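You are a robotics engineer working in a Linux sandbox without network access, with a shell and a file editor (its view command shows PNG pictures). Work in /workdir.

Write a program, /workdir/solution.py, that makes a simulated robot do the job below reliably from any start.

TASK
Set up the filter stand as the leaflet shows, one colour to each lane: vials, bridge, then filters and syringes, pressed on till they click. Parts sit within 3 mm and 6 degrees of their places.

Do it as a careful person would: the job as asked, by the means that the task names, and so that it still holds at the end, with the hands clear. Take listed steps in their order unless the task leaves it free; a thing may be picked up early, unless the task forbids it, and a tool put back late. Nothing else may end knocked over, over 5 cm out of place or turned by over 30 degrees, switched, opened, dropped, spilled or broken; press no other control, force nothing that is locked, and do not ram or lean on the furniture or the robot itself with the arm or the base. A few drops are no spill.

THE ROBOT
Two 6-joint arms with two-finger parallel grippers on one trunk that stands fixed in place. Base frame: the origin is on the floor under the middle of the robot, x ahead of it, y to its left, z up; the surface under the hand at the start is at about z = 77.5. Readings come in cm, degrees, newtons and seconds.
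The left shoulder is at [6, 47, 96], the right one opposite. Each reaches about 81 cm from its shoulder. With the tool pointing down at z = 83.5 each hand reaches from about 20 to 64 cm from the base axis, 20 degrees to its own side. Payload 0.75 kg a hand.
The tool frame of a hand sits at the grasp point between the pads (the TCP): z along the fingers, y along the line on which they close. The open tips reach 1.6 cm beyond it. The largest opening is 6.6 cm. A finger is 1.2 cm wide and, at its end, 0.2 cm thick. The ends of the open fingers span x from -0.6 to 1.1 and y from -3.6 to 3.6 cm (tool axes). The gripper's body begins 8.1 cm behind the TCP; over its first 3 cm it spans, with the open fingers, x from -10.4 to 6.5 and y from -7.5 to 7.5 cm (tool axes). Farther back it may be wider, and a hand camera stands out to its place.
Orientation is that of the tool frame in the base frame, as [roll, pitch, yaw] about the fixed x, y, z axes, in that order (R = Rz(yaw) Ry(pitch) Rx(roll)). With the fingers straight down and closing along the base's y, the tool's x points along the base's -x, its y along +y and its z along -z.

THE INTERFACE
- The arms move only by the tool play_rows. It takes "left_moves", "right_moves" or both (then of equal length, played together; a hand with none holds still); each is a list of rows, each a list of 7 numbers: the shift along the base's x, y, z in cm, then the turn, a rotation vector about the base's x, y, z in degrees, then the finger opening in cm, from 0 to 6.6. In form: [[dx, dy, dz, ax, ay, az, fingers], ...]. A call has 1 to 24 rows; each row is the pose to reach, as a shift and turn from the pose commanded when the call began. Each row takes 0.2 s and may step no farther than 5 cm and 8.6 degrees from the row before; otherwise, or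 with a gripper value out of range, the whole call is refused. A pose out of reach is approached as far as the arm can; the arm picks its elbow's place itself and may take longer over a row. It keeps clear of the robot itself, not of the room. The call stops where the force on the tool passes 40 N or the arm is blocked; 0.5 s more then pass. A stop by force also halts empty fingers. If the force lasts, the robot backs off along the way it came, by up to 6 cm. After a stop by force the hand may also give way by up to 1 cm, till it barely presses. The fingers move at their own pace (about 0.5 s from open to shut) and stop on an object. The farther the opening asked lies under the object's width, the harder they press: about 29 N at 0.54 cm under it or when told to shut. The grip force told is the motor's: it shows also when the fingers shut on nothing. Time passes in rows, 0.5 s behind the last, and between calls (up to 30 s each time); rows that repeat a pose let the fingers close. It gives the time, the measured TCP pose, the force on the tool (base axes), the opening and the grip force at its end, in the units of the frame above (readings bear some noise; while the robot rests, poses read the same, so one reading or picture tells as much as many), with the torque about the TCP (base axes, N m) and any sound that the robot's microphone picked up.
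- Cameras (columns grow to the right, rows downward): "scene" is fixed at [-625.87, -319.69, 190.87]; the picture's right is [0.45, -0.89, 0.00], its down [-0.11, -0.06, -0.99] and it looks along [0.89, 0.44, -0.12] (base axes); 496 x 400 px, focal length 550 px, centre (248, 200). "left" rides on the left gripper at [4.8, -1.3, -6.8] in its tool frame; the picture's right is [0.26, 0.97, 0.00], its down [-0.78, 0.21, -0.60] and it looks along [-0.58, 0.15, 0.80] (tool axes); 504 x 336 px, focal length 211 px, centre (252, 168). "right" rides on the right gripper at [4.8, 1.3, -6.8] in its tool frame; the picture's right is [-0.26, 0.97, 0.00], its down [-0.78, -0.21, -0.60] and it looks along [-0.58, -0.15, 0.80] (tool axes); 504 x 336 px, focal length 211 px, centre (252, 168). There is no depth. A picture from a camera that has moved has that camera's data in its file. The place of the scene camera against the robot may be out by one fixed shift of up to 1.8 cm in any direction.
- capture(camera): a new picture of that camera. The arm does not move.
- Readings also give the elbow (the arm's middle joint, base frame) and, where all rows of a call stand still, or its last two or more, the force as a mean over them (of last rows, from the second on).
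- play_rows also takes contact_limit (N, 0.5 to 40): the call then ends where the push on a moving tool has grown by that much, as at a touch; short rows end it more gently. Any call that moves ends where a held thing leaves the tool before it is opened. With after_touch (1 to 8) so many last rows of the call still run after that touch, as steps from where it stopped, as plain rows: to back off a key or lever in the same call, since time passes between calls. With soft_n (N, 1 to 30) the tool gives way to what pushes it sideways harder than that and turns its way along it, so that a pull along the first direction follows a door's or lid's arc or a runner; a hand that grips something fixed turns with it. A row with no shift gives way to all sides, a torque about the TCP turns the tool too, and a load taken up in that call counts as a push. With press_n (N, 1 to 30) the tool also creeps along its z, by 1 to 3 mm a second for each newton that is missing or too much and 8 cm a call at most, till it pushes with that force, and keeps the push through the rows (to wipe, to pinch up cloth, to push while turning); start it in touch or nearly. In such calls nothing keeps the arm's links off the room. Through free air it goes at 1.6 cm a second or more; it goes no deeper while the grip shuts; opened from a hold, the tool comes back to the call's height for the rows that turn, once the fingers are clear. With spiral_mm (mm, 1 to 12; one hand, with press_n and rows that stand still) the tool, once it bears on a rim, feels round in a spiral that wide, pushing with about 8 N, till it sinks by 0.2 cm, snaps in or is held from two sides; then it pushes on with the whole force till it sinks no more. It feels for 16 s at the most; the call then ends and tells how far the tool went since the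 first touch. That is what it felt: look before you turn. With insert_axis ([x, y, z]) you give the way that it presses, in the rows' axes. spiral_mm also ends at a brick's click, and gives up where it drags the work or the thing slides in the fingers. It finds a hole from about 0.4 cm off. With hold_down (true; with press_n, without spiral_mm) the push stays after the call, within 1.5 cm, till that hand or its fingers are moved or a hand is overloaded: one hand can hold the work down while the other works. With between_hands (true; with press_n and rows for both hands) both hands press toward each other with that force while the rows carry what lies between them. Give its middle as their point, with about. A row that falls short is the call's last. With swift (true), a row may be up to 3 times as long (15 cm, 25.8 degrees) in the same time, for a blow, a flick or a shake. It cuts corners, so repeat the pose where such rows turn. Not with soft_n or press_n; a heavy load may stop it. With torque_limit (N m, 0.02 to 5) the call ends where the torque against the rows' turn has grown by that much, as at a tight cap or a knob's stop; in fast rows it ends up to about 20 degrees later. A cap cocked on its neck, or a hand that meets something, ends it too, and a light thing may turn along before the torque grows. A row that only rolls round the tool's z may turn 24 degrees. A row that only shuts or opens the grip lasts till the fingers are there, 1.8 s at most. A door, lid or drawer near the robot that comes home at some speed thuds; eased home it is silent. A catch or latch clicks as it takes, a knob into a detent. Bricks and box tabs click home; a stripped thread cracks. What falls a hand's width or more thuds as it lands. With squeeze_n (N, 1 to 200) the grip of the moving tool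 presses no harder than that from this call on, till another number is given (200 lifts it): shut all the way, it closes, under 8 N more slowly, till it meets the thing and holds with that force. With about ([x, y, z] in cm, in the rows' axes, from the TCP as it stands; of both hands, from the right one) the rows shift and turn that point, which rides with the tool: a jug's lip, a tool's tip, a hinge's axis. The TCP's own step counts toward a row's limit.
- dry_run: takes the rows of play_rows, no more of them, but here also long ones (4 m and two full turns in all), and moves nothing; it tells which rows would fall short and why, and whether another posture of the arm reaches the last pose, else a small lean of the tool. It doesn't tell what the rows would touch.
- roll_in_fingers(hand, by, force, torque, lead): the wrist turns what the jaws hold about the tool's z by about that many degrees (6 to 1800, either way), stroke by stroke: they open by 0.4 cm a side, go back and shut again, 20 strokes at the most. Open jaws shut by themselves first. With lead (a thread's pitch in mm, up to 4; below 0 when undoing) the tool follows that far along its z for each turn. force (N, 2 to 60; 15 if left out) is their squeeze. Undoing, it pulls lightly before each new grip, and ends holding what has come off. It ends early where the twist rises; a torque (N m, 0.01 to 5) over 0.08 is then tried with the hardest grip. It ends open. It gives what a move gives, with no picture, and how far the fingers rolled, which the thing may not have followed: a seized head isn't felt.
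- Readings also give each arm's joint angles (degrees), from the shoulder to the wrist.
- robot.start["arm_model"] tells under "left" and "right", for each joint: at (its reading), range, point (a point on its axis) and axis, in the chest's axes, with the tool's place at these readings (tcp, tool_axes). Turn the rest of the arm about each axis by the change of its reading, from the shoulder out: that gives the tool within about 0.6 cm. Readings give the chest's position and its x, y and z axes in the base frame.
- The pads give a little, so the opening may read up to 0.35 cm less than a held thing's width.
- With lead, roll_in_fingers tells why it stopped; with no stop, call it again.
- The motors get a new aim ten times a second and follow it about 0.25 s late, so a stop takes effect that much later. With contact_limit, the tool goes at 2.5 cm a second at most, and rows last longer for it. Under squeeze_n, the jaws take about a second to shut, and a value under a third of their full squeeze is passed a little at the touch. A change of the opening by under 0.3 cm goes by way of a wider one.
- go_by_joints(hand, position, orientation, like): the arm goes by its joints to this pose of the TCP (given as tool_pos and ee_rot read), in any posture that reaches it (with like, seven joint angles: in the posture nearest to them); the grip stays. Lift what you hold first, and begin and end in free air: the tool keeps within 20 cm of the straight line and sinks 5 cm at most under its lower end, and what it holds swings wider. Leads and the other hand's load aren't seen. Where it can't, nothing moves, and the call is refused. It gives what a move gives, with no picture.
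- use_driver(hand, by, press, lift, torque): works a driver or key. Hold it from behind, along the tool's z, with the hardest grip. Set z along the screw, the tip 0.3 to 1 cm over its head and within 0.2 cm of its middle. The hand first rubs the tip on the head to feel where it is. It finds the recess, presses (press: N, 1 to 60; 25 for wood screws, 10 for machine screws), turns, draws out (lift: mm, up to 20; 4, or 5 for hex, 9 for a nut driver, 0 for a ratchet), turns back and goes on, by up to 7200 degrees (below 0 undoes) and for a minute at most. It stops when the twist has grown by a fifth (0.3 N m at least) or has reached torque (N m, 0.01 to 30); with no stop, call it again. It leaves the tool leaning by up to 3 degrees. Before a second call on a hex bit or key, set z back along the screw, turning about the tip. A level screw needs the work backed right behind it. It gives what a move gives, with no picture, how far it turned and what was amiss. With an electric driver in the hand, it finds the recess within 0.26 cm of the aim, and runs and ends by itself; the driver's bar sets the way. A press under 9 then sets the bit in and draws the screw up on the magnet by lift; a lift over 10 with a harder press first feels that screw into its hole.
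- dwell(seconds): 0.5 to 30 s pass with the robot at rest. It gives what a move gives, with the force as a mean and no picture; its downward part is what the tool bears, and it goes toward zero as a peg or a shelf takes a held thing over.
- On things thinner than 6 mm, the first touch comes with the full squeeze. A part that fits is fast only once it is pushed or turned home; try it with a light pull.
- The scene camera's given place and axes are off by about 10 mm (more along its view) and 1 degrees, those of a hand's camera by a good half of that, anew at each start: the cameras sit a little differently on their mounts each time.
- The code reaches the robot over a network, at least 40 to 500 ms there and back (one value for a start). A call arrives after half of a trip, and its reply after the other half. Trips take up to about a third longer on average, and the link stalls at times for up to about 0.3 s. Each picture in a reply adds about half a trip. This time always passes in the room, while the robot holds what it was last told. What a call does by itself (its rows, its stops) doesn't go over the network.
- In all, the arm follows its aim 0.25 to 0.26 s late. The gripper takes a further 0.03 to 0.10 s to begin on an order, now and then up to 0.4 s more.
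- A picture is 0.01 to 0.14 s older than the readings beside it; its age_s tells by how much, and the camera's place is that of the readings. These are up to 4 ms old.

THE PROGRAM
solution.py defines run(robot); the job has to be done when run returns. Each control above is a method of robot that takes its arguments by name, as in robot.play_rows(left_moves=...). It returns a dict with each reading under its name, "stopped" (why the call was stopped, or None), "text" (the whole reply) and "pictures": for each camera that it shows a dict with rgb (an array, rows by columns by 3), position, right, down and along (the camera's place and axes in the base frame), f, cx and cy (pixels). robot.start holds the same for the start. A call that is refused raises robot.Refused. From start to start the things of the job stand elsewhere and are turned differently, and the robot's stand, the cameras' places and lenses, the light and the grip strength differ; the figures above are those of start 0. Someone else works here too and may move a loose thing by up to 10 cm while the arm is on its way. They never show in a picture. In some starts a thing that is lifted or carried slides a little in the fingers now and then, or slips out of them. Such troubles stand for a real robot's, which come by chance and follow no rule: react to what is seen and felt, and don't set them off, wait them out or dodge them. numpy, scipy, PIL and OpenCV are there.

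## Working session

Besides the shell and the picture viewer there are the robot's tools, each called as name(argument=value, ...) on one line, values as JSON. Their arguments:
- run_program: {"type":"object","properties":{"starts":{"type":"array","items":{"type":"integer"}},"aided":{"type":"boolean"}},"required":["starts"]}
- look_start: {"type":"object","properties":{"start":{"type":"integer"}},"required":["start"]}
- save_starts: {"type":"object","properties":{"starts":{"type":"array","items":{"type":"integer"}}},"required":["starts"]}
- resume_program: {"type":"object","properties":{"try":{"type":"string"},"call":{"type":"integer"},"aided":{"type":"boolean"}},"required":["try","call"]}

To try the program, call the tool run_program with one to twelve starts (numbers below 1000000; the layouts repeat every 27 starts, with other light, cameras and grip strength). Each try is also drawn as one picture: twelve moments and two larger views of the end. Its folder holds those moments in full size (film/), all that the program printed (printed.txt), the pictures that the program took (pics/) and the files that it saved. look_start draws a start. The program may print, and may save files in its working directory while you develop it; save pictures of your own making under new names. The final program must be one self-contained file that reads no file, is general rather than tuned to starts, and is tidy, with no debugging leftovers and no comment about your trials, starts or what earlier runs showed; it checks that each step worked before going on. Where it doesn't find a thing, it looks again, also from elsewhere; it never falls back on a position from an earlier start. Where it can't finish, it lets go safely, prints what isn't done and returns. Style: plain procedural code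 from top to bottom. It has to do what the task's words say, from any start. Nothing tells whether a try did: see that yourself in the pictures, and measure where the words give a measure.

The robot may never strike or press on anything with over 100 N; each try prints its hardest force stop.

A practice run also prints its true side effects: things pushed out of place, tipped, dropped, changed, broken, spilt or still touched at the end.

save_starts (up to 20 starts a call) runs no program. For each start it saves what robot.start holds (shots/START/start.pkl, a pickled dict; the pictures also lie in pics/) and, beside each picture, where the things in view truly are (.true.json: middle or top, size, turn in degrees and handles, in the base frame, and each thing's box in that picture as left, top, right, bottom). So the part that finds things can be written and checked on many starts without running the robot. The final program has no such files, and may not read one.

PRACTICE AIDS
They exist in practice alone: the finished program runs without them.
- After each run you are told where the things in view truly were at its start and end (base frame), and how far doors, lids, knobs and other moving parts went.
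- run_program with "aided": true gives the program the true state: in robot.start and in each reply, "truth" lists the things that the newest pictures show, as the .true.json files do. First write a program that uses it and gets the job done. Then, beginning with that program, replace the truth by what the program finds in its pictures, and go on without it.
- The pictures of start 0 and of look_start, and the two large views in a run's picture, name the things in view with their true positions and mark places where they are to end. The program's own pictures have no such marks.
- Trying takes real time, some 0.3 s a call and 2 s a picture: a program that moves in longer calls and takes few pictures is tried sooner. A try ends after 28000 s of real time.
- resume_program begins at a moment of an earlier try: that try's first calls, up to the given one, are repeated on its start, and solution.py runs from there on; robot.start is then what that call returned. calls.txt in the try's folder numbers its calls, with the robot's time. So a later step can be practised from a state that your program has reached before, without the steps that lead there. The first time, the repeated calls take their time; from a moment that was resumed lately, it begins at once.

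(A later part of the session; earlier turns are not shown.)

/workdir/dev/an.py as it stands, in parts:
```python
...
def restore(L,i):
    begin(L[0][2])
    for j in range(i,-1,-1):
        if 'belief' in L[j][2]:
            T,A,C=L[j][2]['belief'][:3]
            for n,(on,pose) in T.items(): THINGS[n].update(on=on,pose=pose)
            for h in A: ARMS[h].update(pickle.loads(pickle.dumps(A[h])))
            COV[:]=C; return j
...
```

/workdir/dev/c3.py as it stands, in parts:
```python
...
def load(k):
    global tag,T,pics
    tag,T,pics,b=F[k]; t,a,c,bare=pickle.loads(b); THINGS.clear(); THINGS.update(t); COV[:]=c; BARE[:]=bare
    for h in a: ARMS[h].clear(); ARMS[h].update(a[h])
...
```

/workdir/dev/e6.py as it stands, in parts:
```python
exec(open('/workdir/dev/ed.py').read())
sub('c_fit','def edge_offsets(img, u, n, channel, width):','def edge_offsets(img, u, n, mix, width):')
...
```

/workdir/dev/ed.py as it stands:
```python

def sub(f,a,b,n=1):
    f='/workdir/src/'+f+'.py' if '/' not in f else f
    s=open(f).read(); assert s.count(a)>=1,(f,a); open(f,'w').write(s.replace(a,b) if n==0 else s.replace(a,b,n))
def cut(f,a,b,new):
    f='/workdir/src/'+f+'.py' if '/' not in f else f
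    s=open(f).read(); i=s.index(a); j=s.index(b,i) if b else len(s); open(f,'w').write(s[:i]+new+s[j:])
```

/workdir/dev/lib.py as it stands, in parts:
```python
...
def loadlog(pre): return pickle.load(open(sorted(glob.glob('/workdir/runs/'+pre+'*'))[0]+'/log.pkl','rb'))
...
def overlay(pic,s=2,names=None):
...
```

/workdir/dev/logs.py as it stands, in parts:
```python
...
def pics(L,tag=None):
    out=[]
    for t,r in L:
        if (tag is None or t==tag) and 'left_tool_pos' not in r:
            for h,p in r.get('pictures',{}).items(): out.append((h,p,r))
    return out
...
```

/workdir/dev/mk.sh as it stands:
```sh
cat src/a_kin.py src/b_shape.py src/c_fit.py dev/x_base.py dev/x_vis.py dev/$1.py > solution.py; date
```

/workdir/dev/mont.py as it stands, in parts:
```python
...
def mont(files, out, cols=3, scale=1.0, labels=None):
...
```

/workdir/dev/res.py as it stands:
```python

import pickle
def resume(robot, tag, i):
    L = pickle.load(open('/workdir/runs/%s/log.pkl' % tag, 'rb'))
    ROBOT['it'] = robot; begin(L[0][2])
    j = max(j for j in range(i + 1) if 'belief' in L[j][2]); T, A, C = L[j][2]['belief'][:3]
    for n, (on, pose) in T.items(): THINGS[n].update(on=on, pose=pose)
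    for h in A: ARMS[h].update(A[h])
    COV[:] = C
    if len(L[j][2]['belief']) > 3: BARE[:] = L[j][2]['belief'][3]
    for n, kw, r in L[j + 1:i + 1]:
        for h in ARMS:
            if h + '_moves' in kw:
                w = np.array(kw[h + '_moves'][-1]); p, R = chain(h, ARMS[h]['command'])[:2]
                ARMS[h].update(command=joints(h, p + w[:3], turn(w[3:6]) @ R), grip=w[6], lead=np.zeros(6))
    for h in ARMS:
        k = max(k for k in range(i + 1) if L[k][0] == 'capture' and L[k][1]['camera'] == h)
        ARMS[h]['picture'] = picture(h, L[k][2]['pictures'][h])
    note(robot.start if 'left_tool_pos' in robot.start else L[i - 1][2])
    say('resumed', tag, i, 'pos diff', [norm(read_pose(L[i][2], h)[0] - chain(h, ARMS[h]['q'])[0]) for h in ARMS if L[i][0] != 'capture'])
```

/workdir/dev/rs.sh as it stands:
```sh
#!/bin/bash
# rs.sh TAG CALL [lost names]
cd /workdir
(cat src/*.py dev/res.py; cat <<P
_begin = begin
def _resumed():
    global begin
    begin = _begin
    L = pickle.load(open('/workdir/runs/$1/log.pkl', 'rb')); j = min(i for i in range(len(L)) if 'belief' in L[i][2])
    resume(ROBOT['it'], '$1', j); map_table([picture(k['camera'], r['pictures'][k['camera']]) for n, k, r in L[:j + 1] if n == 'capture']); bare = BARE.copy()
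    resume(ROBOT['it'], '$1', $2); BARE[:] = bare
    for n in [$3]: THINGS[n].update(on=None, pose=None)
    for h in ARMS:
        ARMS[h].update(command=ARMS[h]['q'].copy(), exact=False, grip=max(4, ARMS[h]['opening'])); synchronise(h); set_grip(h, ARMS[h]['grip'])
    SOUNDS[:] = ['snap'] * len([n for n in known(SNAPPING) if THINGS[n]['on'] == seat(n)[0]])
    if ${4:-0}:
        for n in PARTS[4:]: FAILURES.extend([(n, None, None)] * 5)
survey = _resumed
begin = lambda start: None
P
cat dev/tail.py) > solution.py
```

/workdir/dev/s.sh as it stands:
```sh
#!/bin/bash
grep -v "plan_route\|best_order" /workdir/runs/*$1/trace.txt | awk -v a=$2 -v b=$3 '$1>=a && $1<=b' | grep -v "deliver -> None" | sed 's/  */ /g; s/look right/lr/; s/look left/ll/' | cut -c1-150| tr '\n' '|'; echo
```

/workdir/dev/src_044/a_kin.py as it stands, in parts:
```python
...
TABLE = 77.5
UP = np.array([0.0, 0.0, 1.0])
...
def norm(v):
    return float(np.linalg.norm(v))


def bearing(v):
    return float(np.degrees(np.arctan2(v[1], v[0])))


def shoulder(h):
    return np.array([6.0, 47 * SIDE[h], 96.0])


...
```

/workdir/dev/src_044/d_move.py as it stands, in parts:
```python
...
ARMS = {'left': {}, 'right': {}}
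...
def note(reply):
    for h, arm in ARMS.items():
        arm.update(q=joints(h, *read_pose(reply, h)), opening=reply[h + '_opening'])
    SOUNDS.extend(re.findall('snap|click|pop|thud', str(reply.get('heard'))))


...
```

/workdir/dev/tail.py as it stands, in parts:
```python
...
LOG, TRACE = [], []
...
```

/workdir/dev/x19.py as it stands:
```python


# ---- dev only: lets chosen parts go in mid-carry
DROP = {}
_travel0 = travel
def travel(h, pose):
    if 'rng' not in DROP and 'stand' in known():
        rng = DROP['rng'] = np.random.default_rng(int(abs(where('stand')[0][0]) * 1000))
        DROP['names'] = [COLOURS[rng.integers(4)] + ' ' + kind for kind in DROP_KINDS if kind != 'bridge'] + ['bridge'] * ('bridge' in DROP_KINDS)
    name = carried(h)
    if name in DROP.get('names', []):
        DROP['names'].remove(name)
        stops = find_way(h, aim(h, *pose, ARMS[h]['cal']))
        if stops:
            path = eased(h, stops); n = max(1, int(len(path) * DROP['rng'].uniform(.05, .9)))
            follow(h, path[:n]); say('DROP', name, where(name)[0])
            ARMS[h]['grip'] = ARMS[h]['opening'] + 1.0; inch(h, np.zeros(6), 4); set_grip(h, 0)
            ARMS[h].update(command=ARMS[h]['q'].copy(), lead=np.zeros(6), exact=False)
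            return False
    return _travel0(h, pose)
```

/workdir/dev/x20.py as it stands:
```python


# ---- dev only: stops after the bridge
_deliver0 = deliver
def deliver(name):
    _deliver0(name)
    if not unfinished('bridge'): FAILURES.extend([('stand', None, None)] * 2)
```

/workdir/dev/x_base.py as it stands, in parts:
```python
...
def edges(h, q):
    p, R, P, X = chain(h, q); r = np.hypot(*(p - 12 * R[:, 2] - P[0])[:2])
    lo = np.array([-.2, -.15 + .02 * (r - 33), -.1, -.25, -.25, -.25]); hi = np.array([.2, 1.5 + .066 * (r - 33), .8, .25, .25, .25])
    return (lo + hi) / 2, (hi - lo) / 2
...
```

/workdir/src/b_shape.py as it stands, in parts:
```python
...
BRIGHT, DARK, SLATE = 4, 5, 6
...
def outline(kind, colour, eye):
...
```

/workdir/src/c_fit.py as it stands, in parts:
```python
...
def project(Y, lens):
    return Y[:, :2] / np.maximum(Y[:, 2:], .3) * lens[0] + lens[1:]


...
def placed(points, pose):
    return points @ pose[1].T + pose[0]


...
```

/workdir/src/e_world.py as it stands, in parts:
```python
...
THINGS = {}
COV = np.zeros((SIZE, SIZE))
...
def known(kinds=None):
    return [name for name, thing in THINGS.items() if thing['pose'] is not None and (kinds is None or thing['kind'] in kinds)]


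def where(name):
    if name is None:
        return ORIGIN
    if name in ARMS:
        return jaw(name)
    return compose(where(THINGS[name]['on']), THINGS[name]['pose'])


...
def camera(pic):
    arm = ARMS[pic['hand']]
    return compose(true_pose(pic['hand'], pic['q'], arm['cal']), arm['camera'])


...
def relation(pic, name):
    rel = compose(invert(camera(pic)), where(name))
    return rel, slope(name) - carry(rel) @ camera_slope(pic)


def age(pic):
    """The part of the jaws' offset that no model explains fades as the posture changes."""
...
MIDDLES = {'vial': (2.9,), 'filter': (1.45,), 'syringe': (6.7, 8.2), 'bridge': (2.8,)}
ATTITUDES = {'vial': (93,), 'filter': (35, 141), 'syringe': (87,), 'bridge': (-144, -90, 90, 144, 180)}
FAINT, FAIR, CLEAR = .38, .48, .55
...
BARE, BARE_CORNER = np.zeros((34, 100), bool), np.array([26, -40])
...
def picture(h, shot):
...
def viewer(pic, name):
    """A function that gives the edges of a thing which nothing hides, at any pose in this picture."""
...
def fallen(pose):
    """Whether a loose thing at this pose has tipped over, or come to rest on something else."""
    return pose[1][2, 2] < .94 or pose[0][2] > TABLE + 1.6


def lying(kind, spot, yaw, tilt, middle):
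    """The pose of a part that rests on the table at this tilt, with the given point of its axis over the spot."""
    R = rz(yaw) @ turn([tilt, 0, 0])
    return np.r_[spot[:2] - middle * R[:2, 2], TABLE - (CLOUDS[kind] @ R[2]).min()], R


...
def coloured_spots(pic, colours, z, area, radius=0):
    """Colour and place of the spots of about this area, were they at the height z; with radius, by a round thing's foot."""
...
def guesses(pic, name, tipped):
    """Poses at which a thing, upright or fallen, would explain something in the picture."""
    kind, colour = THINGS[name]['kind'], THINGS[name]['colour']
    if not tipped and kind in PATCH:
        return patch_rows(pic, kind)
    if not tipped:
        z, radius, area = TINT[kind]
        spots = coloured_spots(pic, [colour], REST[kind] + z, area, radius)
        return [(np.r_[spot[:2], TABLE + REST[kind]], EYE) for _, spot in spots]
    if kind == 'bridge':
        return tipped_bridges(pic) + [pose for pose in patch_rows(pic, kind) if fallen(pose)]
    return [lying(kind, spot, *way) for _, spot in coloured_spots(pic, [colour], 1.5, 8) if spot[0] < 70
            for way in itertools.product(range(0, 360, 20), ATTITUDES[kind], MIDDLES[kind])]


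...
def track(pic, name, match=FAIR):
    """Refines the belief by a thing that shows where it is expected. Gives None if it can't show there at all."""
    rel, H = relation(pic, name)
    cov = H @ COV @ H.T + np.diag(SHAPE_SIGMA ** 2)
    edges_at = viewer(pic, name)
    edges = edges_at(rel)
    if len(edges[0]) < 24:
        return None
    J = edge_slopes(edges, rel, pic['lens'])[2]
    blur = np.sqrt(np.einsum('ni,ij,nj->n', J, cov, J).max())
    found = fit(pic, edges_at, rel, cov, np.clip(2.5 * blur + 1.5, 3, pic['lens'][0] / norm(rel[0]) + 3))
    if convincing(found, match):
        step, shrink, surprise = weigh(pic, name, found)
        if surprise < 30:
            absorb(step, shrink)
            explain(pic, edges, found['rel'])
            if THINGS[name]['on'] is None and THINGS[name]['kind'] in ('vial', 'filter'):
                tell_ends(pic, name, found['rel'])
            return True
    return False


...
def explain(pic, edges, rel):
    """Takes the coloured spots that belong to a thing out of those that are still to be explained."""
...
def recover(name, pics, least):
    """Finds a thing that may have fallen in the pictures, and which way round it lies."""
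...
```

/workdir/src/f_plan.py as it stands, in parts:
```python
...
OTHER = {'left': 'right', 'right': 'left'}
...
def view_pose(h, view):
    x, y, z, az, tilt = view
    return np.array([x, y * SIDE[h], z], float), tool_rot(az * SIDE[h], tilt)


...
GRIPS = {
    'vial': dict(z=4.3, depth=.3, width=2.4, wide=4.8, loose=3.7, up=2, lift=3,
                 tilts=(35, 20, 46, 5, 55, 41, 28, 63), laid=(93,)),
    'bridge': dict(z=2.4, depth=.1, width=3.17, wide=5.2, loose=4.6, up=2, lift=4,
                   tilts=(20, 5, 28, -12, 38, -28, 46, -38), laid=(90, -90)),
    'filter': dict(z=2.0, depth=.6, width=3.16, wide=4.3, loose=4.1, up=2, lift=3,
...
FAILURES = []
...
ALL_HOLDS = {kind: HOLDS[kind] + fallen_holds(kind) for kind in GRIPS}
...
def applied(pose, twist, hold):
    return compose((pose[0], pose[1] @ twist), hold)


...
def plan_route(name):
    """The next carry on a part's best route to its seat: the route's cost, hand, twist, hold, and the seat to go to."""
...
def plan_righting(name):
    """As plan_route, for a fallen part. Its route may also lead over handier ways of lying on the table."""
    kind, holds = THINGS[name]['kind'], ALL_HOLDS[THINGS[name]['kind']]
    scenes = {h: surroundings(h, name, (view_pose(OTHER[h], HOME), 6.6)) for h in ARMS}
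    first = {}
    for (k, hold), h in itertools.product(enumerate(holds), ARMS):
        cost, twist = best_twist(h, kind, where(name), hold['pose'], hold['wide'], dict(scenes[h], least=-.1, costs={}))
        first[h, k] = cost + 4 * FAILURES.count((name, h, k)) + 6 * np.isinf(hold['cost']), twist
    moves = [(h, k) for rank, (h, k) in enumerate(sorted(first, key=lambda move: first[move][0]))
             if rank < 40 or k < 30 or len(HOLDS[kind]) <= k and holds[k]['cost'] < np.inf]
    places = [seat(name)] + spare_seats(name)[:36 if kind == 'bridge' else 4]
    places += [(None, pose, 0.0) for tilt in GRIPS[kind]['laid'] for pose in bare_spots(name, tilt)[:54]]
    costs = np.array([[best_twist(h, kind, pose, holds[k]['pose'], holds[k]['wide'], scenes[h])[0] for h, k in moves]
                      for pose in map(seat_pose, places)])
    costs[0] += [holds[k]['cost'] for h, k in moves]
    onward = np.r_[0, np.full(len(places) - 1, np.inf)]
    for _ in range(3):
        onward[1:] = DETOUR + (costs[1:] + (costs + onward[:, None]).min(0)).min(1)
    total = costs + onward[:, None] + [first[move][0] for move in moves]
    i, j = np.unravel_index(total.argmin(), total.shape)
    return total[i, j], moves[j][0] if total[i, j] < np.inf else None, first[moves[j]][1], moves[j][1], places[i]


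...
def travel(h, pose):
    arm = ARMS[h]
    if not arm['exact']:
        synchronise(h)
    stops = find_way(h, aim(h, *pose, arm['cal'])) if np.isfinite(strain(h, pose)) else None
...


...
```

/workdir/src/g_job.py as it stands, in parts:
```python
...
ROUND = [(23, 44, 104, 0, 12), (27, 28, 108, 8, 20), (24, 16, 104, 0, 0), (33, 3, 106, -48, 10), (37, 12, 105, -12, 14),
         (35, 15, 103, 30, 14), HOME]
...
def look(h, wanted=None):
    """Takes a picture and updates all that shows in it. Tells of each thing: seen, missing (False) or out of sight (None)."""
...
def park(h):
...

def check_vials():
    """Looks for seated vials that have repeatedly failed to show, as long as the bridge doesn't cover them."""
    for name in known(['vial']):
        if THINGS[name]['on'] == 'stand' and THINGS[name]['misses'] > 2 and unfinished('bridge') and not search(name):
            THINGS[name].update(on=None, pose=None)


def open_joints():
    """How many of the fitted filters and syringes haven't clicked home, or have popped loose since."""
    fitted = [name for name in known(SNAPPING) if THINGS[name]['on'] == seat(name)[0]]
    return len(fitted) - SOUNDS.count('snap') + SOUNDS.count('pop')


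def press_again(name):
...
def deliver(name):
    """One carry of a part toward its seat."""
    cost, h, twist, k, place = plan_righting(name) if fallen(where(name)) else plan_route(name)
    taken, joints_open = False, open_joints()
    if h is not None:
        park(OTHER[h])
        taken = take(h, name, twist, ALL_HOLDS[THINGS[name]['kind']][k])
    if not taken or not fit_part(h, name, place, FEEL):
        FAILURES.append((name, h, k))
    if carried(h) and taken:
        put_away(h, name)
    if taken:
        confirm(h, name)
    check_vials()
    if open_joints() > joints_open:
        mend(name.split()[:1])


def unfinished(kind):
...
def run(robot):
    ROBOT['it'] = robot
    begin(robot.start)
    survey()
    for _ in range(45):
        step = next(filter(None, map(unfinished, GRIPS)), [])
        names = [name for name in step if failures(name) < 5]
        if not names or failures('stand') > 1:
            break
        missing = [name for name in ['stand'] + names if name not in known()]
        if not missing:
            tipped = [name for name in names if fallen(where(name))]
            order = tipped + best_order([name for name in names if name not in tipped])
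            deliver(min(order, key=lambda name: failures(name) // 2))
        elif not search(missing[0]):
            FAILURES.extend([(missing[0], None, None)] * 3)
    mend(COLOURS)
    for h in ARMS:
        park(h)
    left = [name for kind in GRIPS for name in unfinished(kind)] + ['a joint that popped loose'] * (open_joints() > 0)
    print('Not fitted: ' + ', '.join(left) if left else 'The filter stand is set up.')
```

```bash
cd /workdir && python3 - <<'E'
exec(open('/workdir/dev/ed.py').read())
sub('e_world',"ATTITUDES = {'vial': (93,),","ATTITUDES = {'vial': (93, 53),")
sub('e_world','''    return [lying(kind, spot, *way) for _, spot in coloured_spots(pic, [colour], 1.5, 8) if spot[0] < 70
            for way in itertools.product(range(0, 360, 20), ATTITUDES[kind], MIDDLES[kind])]
''','''    poses = []
    for way in itertools.product(ATTITUDES[kind], MIDDLES[kind]):
        height = placed(way[1] * UP, lying(kind, UP, 0, *way))[2] - TABLE
        poses += [lying(kind, spot, yaw, *way) for _, spot in coloured_spots(pic, [colour], height, 8) if spot[0] < 70
                  for yaw in range(0, 360, 20)]
    return poses
''')
sub('e_world',"            explain(pic, edges, found['rel'])\n","            explain(pic, outline('bridge', None, None) if SLATE in edges[3] else edges, found['rel'])\n")
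cut('g_job',"def check_vials():","def open_joints(",'''def check_vials():
    """Looks from all round whether the seated vials still stand in their wells. Those that don't count as lost."""
    h = min(ARMS, key=lambda h: norm(where('stand')[0] - shoulder(h)))
    park(OTHER[h])
    looks = [look(h) for view in ROUND if travel(h, view_pose(h, view))]
    for name in known(['vial']):
        votes = [seen[name] for seen in looks]
        THINGS[name]['misses'] = 0
        if THINGS[name]['on'] == 'stand' and votes.count(False) > votes.count(True):
            THINGS[name].update(on=None, pose=None)


''')
sub('g_job','''    check_vials()
    if open_joints()''','''    doubtful = any(THINGS[vial]['misses'] > 2 for vial in known(['vial']) if THINGS[vial]['on'] == 'stand')
    if unfinished('bridge') and (doubtful or (taken and upset and name == 'bridge')):
        check_vials()
    if open_joints()''')
sub('g_job','''    cost, h, twist, k, place = plan_righting(name) if fallen(where(name)) else plan_route(name)
    taken, joints_open = False, open_joints()
''','''    taken, upset, joints_open = False, fallen(where(name)), open_joints()
    cost, h, twist, k, place = plan_righting(name) if upset else plan_route(name)
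''')
sub('g_job','''        FAILURES.append((name, h, k))
''','''        FAILURES.append((name, h, k))
        upset = True
''')
sub('f_plan','''    i, j = np.unravel_index(total.argmin(), total.shape)''','''    total[0] += np.inf if kind == 'bridge' else 0
    i, j = np.unravel_index(total.argmin(), total.shape)''')
sub('g_job','''        step = next(filter(None, map(unfinished, GRIPS)), [])
''','''        step = [name for name in known(['bridge']) if THINGS[name]['on'] is None and fallen(where(name))]
        step = step or next(filter(None, map(unfinished, GRIPS)), [])
''')
E
cat > dev/d2.py <<'E'
exec(open('/workdir/dev/an.py').read())
ims=[];lab=[]
for tag,a,b,names in [('046_start251',231,265,['yellow vial','red vial']),('046_start243',216,245,['yellow vial'])]:
    L=loadlog(tag); j=restore(L,a); BARE[:]=L[j][2]['belief'][3]; pics=[]
    for n in names: THINGS[n].update(on=None,pose=None)
    for i in range(a,b):
        if L[i][0]=='capture':
            h=L[i][1]['camera']; note(L[i-1][2]); pic=picture(h,L[i][2]['pictures'][h]); pics.append(pic)
            for n in known():
                if n!='monitor' and norm(where(n)[0]-camera(pic)[0])<55: age(pic); track(pic,n)
    for n in names:
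        if not recover(n,pics[:7],130) and not recover(n,pics,45): print(tag,n,'not found'); continue
        p,R=where(n); print(tag,n,p+2.85*R[:,2],'tilt',np.degrees(np.arccos(R[2,2])),bearing(R[:,2]),THINGS[n]['ends'],np.sqrt(np.diag(COV)[THINGS[n]['states']]))
        pic=max(pics,key=lambda p:len(viewer(p,n)(relation(p,n)[0])[0])/norm(relation(p,n)[0][0])); im=overlay(pic,3,[n]); u=project(placed(2.9*UP[None],relation(pic,n)[0]),pic['lens'])[0]; x,y=np.clip(((np.array([503,335])-u)*3-200).astype(int),0,[1112,608]); ims.append(im[y:y+400,x:x+400]); lab.append(n)
    for n in names:
        if n in known():
            cost,h,tw,k,pl=plan_righting(n); print('  plan',n,cost,h,k,pl[0], ALL_HOLDS['vial'][k]['width'], applied(where(n),tw,ALL_HOLDS['vial'][k]['pose'])[1][:,2] if h else '')
mont(ims,'/workdir/view/a.png',3,1,lab)
E
python3 dev/d2.py
```

```text
046_start251 yellow vial [49.5  -5.45 81.11] tilt 54.64207519181224 123.61548922318842 0.38880326100363505 [0.17 0.15 0.18 0.42 0.42 0.  ]
046_start251 red vial [49.74 -0.73 80.93] tilt 55.53875396058868 142.50229105876573 0.2452199924962471 [0.15 0.11 0.16 0.29 0.38 0.  ]
  plan yellow vial 10.984584112034831 right 13 stand 2.5 [ 0.12  0.08 -0.99]
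  plan red vial inf None 0 stand 2.4 
046_start243 yellow vial [56.42 13.93 81.09] tilt 50.08999602839257 -92.87699647329849 0.54927858237651 [0.2  0.15 0.18 0.42 0.58 0.  ]
  plan yellow vial 31.680882884134796 left 16 stand 2.5 [-0.16 -0.41 -0.9 ]
```

View /workdir/view/a.png

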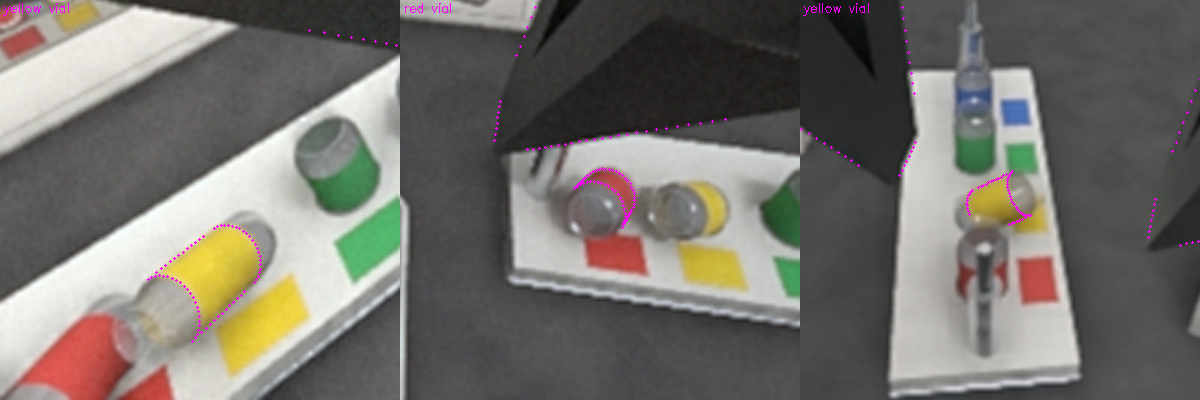

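```bash
cd /workdir && (cat src/*.py; echo "DROP_KINDS = ('bridge',)"; cat dev/x19.py dev/x20.py dev/tail.py) > solution.py; cp -r src dev/src_047
```

```text
(no output)
```

run_program(starts=[243,251], aided=true)

```text
start 243: the program ran to its end; ended at 350 s after 212 calls; force stops 0; side effects: none; picture: runs/047_start243/film.png
truly, at the start (base frame, cm): filter stand middle [59.4, 15.6, 82.5], turned 9.0 degrees; port bridge middle [27.5, 21.3, 79.3], turned 100.0 degrees; collecting vial middle [28.6, 42.9, 80.3], turned 114.0 degrees; collecting vial middle [36.0, 28.6, 80.3], turned -139.0 degrees; collecting vial middle [50.9, 30.3, 80.3], turned -89.0 degrees; collecting vial middle [31.6, 52.0, 80.3], turned -123.0 degrees; disc filter middle [32.7, -4.7, 79.9], turned -69.0 degrees; sample syringe middle [47.1, -16.1, 84.4], turned -112.0 degrees; disc filter middle [36.3, -14.4, 79.9], turned -69.0 degrees; sample syringe middle [49.1, -11.3, 84.4], turned -112.0 degrees; disc filter middle [30.9, 0.2, 79.9], turned -69.0 degrees; sample syringe middle [52.9, -1.6, 84.4], turned -112.0 degrees; disc filter middle [34.5, -9.5, 79.9], turned -69.0 degrees; sample syringe middle [51.0, -6.5, 84.4], turned -112.0 degrees; filter block middle [33.6, -7.1, 78.5], turned -69.0 degrees; syringe block middle [50.0, -8.9, 79.9], turned -112.0 degrees
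truly, at the end (base frame, cm): filter stand middle [59.4, 15.6, 82.5], turned 9.0 degrees; port bridge middle [59.4, 15.5, 86.4], turned 9.0 degrees; collecting vial middle [52.0, 14.3, 81.0], turned -105.0 degrees; collecting vial middle [56.9, 15.2, 81.0], turned 50.0 degrees; collecting vial middle [61.9, 16.0, 81.0], turned 13.0 degrees; collecting vial middle [66.9, 16.8, 81.0], turned -37.0 degrees; sample syringe middle [47.1, -16.1, 84.4], turned -112.0 degrees; disc filter middle [36.3, -14.4, 79.9], turned -69.0 degrees; sample syringe middle [49.1, -11.3, 84.4], turned -112.0 degrees; sample syringe middle [52.9, -1.6, 84.4], turned -112.0 degrees; disc filter middle [34.5, -9.5, 79.9], turned -69.0 degrees; sample syringe middle [51.0, -6.5, 84.4], turned -112.0 degrees; monitor middle [49.4, -41.6, 95.5], turned -102.0 degrees; filter block middle [33.6, -7.1, 78.5], turned -69.0 degrees; vial tray middle [44.0, 52.0, 78.1], turned -90.0 degrees
Not fitted: red filter, yellow filter, green filter, blue filter, red syringe, yellow syringe, green syringe, blue syringe
calls 213 cpu 24 heard []

start 251: the program ran to its end; ended at 482 s after 274 calls; force stops 0; side effects: none; picture: runs/047_start251/film.png
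truly, at the start (base frame, cm): filter stand middle [50.7, -8.7, 82.5], turned -94.0 degrees; port bridge middle [28.9, -12.5, 79.3], turned 108.0 degrees; collecting vial middle [34.1, 11.0, 80.3], turned -168.0 degrees; collecting vial middle [27.1, 6.1, 80.3], turned 54.0 degrees; collecting vial middle [44.7, 13.3, 80.7], turned 164.0 degrees; collecting vial middle [59.7, 10.2, 80.3], turned 177.0 degrees; disc filter middle [42.5, -38.5, 79.9], turned -101.0 degrees; sample syringe middle [61.3, -47.6, 84.4], turned -74.0 degrees; disc filter middle [40.4, -48.7, 79.9], turned -101.0 degrees; sample syringe middle [59.8, -42.6, 84.4], turned -74.0 degrees; disc filter middle [43.5, -33.4, 79.9], turned -101.0 degrees; sample syringe middle [56.9, -32.6, 84.4], turned -74.0 degrees; disc filter middle [41.4, -43.6, 79.9], turned -101.0 degrees; sample syringe middle [58.4, -37.6, 84.4], turned -74.0 degrees; vial tray middle [44.0, 17.0, 78.1], turned -90.0 degrees; filter block middle [41.9, -41.1, 78.5], turned -101.0 degrees
truly, at the end (base frame, cm): filter stand middle [50.7, -8.7, 82.5], turned -94.0 degrees; port bridge middle [50.6, -8.8, 86.4], turned -94.0 degrees; collecting vial middle [51.3, -1.2, 81.0], turned 173.0 degrees; collecting vial middle [50.9, -6.3, 81.0], turned 27.0 degrees; collecting vial middle [50.5, -11.2, 81.0], turned 130.0 degrees; collecting vial middle [50.1, -16.1, 81.0], turned 149.0 degrees; disc filter middle [42.5, -38.5, 79.9], turned -101.0 degrees; disc filter middle [40.4, -48.7, 79.9], turned -101.0 degrees; disc filter middle [43.5, -33.4, 79.9], turned -101.0 degrees; sample syringe middle [56.9, -32.6, 84.4], turned -74.0 degrees; disc filter middle [41.4, -43.6, 79.9], turned -101.0 degrees; sample syringe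 middle [58.4, -37.6, 84.4], turned -74.0 degrees; filter block middle [41.9, -41.1, 78.5], turned -101.0 degrees; vial tray middle [44.0, 17.0, 78.1], turned -90.0 degrees
Not fitted: red filter, yellow filter, green filter, blue filter, red syringe, yellow syringe, green syringe, blue syringe
calls 275 cpu 68 heard []
```

```bash
cd /workdir && python3 - <<'E'
import re
s=open('/workdir/dev/rs.sh').read()
s=s.replace("survey = _resumed","    $5\nsurvey = _resumed")
s=s.replace("    L = pickle.load(open('/workdir/runs/$1/log.pkl', 'rb')); j","    L = pickle.load(open('/workdir/runs/$1/log.pkl', 'rb')); LOG[0] = L[0]; j")
open('/workdir/dev/rs.sh','w').write(s)
E
dev/rs.sh 046_start251 230 "" 1 "check_vials()"
```

```text
(no output)
```

resume_program(try="046_start251", call=230, aided=true)

```text
start 251: the program ran to its end; ended at 575 s after 33 calls; force stops 0; side effects: none; picture: runs/048_start251/film.png
truly, at the start (base frame, cm): filter stand middle [50.7, -8.7, 82.5], turned -94.0 degrees; port bridge middle [28.9, -12.5, 79.3], turned 108.0 degrees; collecting vial middle [34.1, 11.0, 80.3], turned -168.0 degrees; collecting vial middle [27.1, 6.1, 80.3], turned 54.0 degrees; collecting vial middle [44.7, 13.3, 80.7], turned 164.0 degrees; collecting vial middle [59.7, 10.2, 80.3], turned 177.0 degrees; disc filter middle [42.5, -38.5, 79.9], turned -101.0 degrees; sample syringe middle [61.3, -47.6, 84.4], turned -74.0 degrees; disc filter middle [40.4, -48.7, 79.9], turned -101.0 degrees; sample syringe middle [59.8, -42.6, 84.4], turned -74.0 degrees; disc filter middle [43.5, -33.4, 79.9], turned -101.0 degrees; sample syringe middle [56.9, -32.6, 84.4], turned -74.0 degrees; disc filter middle [41.4, -43.6, 79.9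], turned -101.0 degrees; sample syringe middle [58.4, -37.6, 84.4], turned -74.0 degrees; vial tray middle [44.0, 17.0, 78.1], turned -90.0 degrees; filter block middle [41.9, -41.1, 78.5], turned -101.0 degrees
truly, at the end (base frame, cm): filter stand middle [50.7, -8.7, 82.5], turned -94.0 degrees; port bridge middle [36.2, -5.8, 79.3], turned -99.0 degrees; collecting vial middle [50.0, -0.3, 80.9], turned -170.0 degrees; collecting vial middle [50.0, -5.0, 80.9], turned 34.0 degrees; collecting vial middle [50.5, -11.3, 81.0], turned 140.0 degrees; collecting vial middle [50.1, -16.2, 81.0], turned 149.0 degrees; disc filter middle [42.5, -38.5, 79.9], turned -101.0 degrees; disc filter middle [40.4, -48.7, 79.9], turned -101.0 degrees; disc filter middle [43.5, -33.4, 79.9], turned -101.0 degrees; sample syringe middle [56.9, -32.6, 84.4], turned -74.0 degrees; disc filter middle [41.4, -43.6, 79.9], turned -101.0 degrees; filter block middle [41.9, -41.1, 78.5], turned -101.0 degrees; vial tray middle [44.0, 17.0, 78.1], turned -90.0 degrees
Not fitted: bridge, red filter, yellow filter, green filter, blue filter, red syringe, yellow syringe, green syringe, blue syringe
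calls 34 cpu 308 heard []
```

```bash
cd /workdir && cat > dev/t.sh <<'E'
#!/bin/bash
/workdir/dev/s.sh $1 ${2:-0} ${3:-9999} | sed 's/ *[0-9]* l[lr]\( [a-z ]*\)\? ->[a-z! ]*|//g; s/ *[0-9]* \(set_down\|lower\|snap_in\) [^|]*True|//g; s/ *[0-9]* \(take\|fit_part\|set_down\|snap_in\) \(left\|right\) [a-z .0-9]*|//g; s/ *[0-9]* deliver [a-z ]*|//g'
E
chmod +x dev/t.sh; dev/t.sh 048_start251; dev/rs.sh 046_start243 215 "" 1 "check_vials()"
```

```text
 0 survey| 0 resumed 046_start251 32 pos diff []| 0 resumed 046_start251 230 pos diff [1.0658141036401503e-14, 0.02449489742783271]| 18 survey -> | 18 plan right bridge at [ 17.34 -30.9 104.44] tilt 2 az 40| 24 take -> False| 24 plan right bridge at [ 13.56 -31.41 113.65] tilt 10 az 39| 26 take -> False| 26 plan right bridge at [ 13.25 -31.66 119.33] tilt 28 az 39| 32 take -> False| 32 deliver bridge -> None| 32 deliver bridge -> None|
```

resume_program(try="046_start243", call=215, aided=true)

```text
start 243: the program ran to its end; ended at 392 s after 4 calls; force stops 0; side effects: none; picture: runs/049_start243/film.png
truly, at the start (base frame, cm): filter stand middle [59.4, 15.6, 82.5], turned 9.0 degrees; port bridge middle [27.5, 21.3, 79.3], turned 100.0 degrees; collecting vial middle [28.6, 42.9, 80.3], turned 114.0 degrees; collecting vial middle [36.0, 28.6, 80.3], turned -139.0 degrees; collecting vial middle [50.9, 30.3, 80.3], turned -89.0 degrees; collecting vial middle [31.6, 52.0, 80.3], turned -123.0 degrees; disc filter middle [32.7, -4.7, 79.9], turned -69.0 degrees; sample syringe middle [47.1, -16.1, 84.4], turned -112.0 degrees; disc filter middle [36.3, -14.4, 79.9], turned -69.0 degrees; sample syringe middle [49.1, -11.3, 84.4], turned -112.0 degrees; disc filter middle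 [30.9, 0.2, 79.9], turned -69.0 degrees; sample syringe middle [52.9, -1.6, 84.4], turned -112.0 degrees; disc filter middle [34.5, -9.5, 79.9], turned -69.0 degrees; sample syringe middle [51.0, -6.5, 84.4], turned -112.0 degrees; filter block middle [33.6, -7.1, 78.5], turned -69.0 degrees; syringe block middle [50.0, -8.9, 79.9], turned -112.0 degrees
truly, at the end (base frame, cm): filter stand middle [59.4, 15.6, 82.5], turned 9.0 degrees; port bridge middle [38.8, 33.0, 79.1], turned 159.0 degrees; collecting vial middle [52.0, 14.3, 81.0], turned -105.0 degrees; collecting vial middle [56.9, 13.7, 81.0], turned 44.0 degrees; collecting vial middle [61.9, 16.0, 81.0], turned 13.0 degrees; collecting vial middle [66.8, 16.7, 81.0], turned -37.0 degrees; disc filter middle [32.7, -4.7, 79.9], turned -69.0 degrees; sample syringe middle [47.1, -16.1, 84.4], turned -112.0 degrees; disc filter middle [36.3, -14.4, 79.9], turned -69.0 degrees; sample syringe middle [49.1, -11.3, 84.4], turned -112.0 degrees; disc filter middle [30.9, 0.2, 79.9], turned -69.0 degrees; sample syringe middle [52.9, -1.6, 84.4], turned -112.0 degrees; disc filter middle [34.5, -9.5, 79.9], turned -69.0 degrees; sample syringe middle [51.0, -6.5, 84.4], turned -112.0 degrees; vial tray middle [44.0, 52.0, 78.1], turned -90.0 degrees; filter leaflet middle [72.6, 49.6, 90.8], turned -90.0 degrees
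Traceback (most recent call last):
  File "solution.py", line 2010, in run
    try: _run(Spy(robot))
         ~~~~^^^^^^^^^^^^
  File "solution.py", line 1901, in run
    survey()
    ~~~~~~^^
  File "solution.py", line 1982, in f
    try: r = g(*a, **k)
             ~^^^^^^^^^
  File "solution.py", line 1949, in _resumed
    ARMS[h].update(command=ARMS[h]['q'].copy(), exact=False, grip=max(4, ARMS[h]['opening'])); synchronise(h); set_grip(h, ARMS[h]['grip'])
                                                                                                               ~~~~~~~~^^^^^^^^^^^^^^^^^^^^
  File "solution.py", line 583, in set_grip
    inch(h, np.zeros(6), 3)
    ~~~~^^^^^^^^^^^^^^^^^^^
  File "solution.py", line 542, in inch
    return play(h, [start + dq * k / rows for k in range(1, rows + 1)] + [start + dq])
  File "solution.py", line 491, in play
    reply = ROBOT['it'].play_rows(**{h + '_moves': rows})
  File "solution.py", line 1968, in f
    try: r = getattr(s.r, name)(**kw)
             ~~~~~~~~~~~~~~~~~~^^^^^^
Refused: 6.61 is not a number from 0 to 6.6
calls 4 cpu 2 heard []
```

```bash
cd /workdir && dev/t.sh 049_start243
```

```text
 0 survey| 0 resumed 046_start243 32 pos diff []| 0 resumed 046_start243 215 pos diff [0.022360679774983915, 0.022360679775022044]| 3 REFUSED play_rows 6.61 is not a number from 0 to 6.6|
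```

```bash
cd /workdir && cat mk.sh && wc -l src/*.py && cat dev/rs.sh && ls
```

```text
#!/bin/sh
cd /workdir; cat src/*.py > solution.py; [ "$1" = final ] || cat dev/tail.py >> solution.py; python3 -c "compile(open('solution.py').read(),'s','exec')"
  115 src/a_kin.py
  200 src/b_shape.py
  122 src/c_fit.py
  148 src/d_move.py
  593 src/e_world.py
  354 src/f_plan.py
  387 src/g_job.py
 1919 total
#!/bin/bash
# rs.sh TAG CALL [lost names]
cd /workdir
(cat src/*.py dev/res.py; cat <<P
_begin = begin
def _resumed():
    global begin
    begin = _begin
    L = pickle.load(open('/workdir/runs/$1/log.pkl', 'rb')); LOG[0] = L[0]; j = min(i for i in range(len(L)) if 'belief' in L[i][2])
    resume(ROBOT['it'], '$1', j); map_table([picture(k['camera'], r['pictures'][k['camera']]) for n, k, r in L[:j + 1] if n == 'capture']); bare = BARE.copy()
    resume(ROBOT['it'], '$1', $2); BARE[:] = bare
    for n in [$3]: THINGS[n].update(on=None, pose=None)
    for h in ARMS:
        ARMS[h].update(command=ARMS[h]['q'].copy(), exact=False, grip=max(4, ARMS[h]['opening'])); synchronise(h); set_grip(h, ARMS[h]['grip'])
    SOUNDS[:] = ['snap'] * len([n for n in known(SNAPPING) if THINGS[n]['on'] == seat(n)[0]])
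    if ${4:-0}:
        for n in PARTS[4:]: FAILURES.extend([(n, None, None)] * 5)
    $5
survey = _resumed
begin = lambda start: None
P
cat dev/tail.py) > solution.py
dev
mk.sh
pics
runs
shots
solution.py
src
start0
view
```

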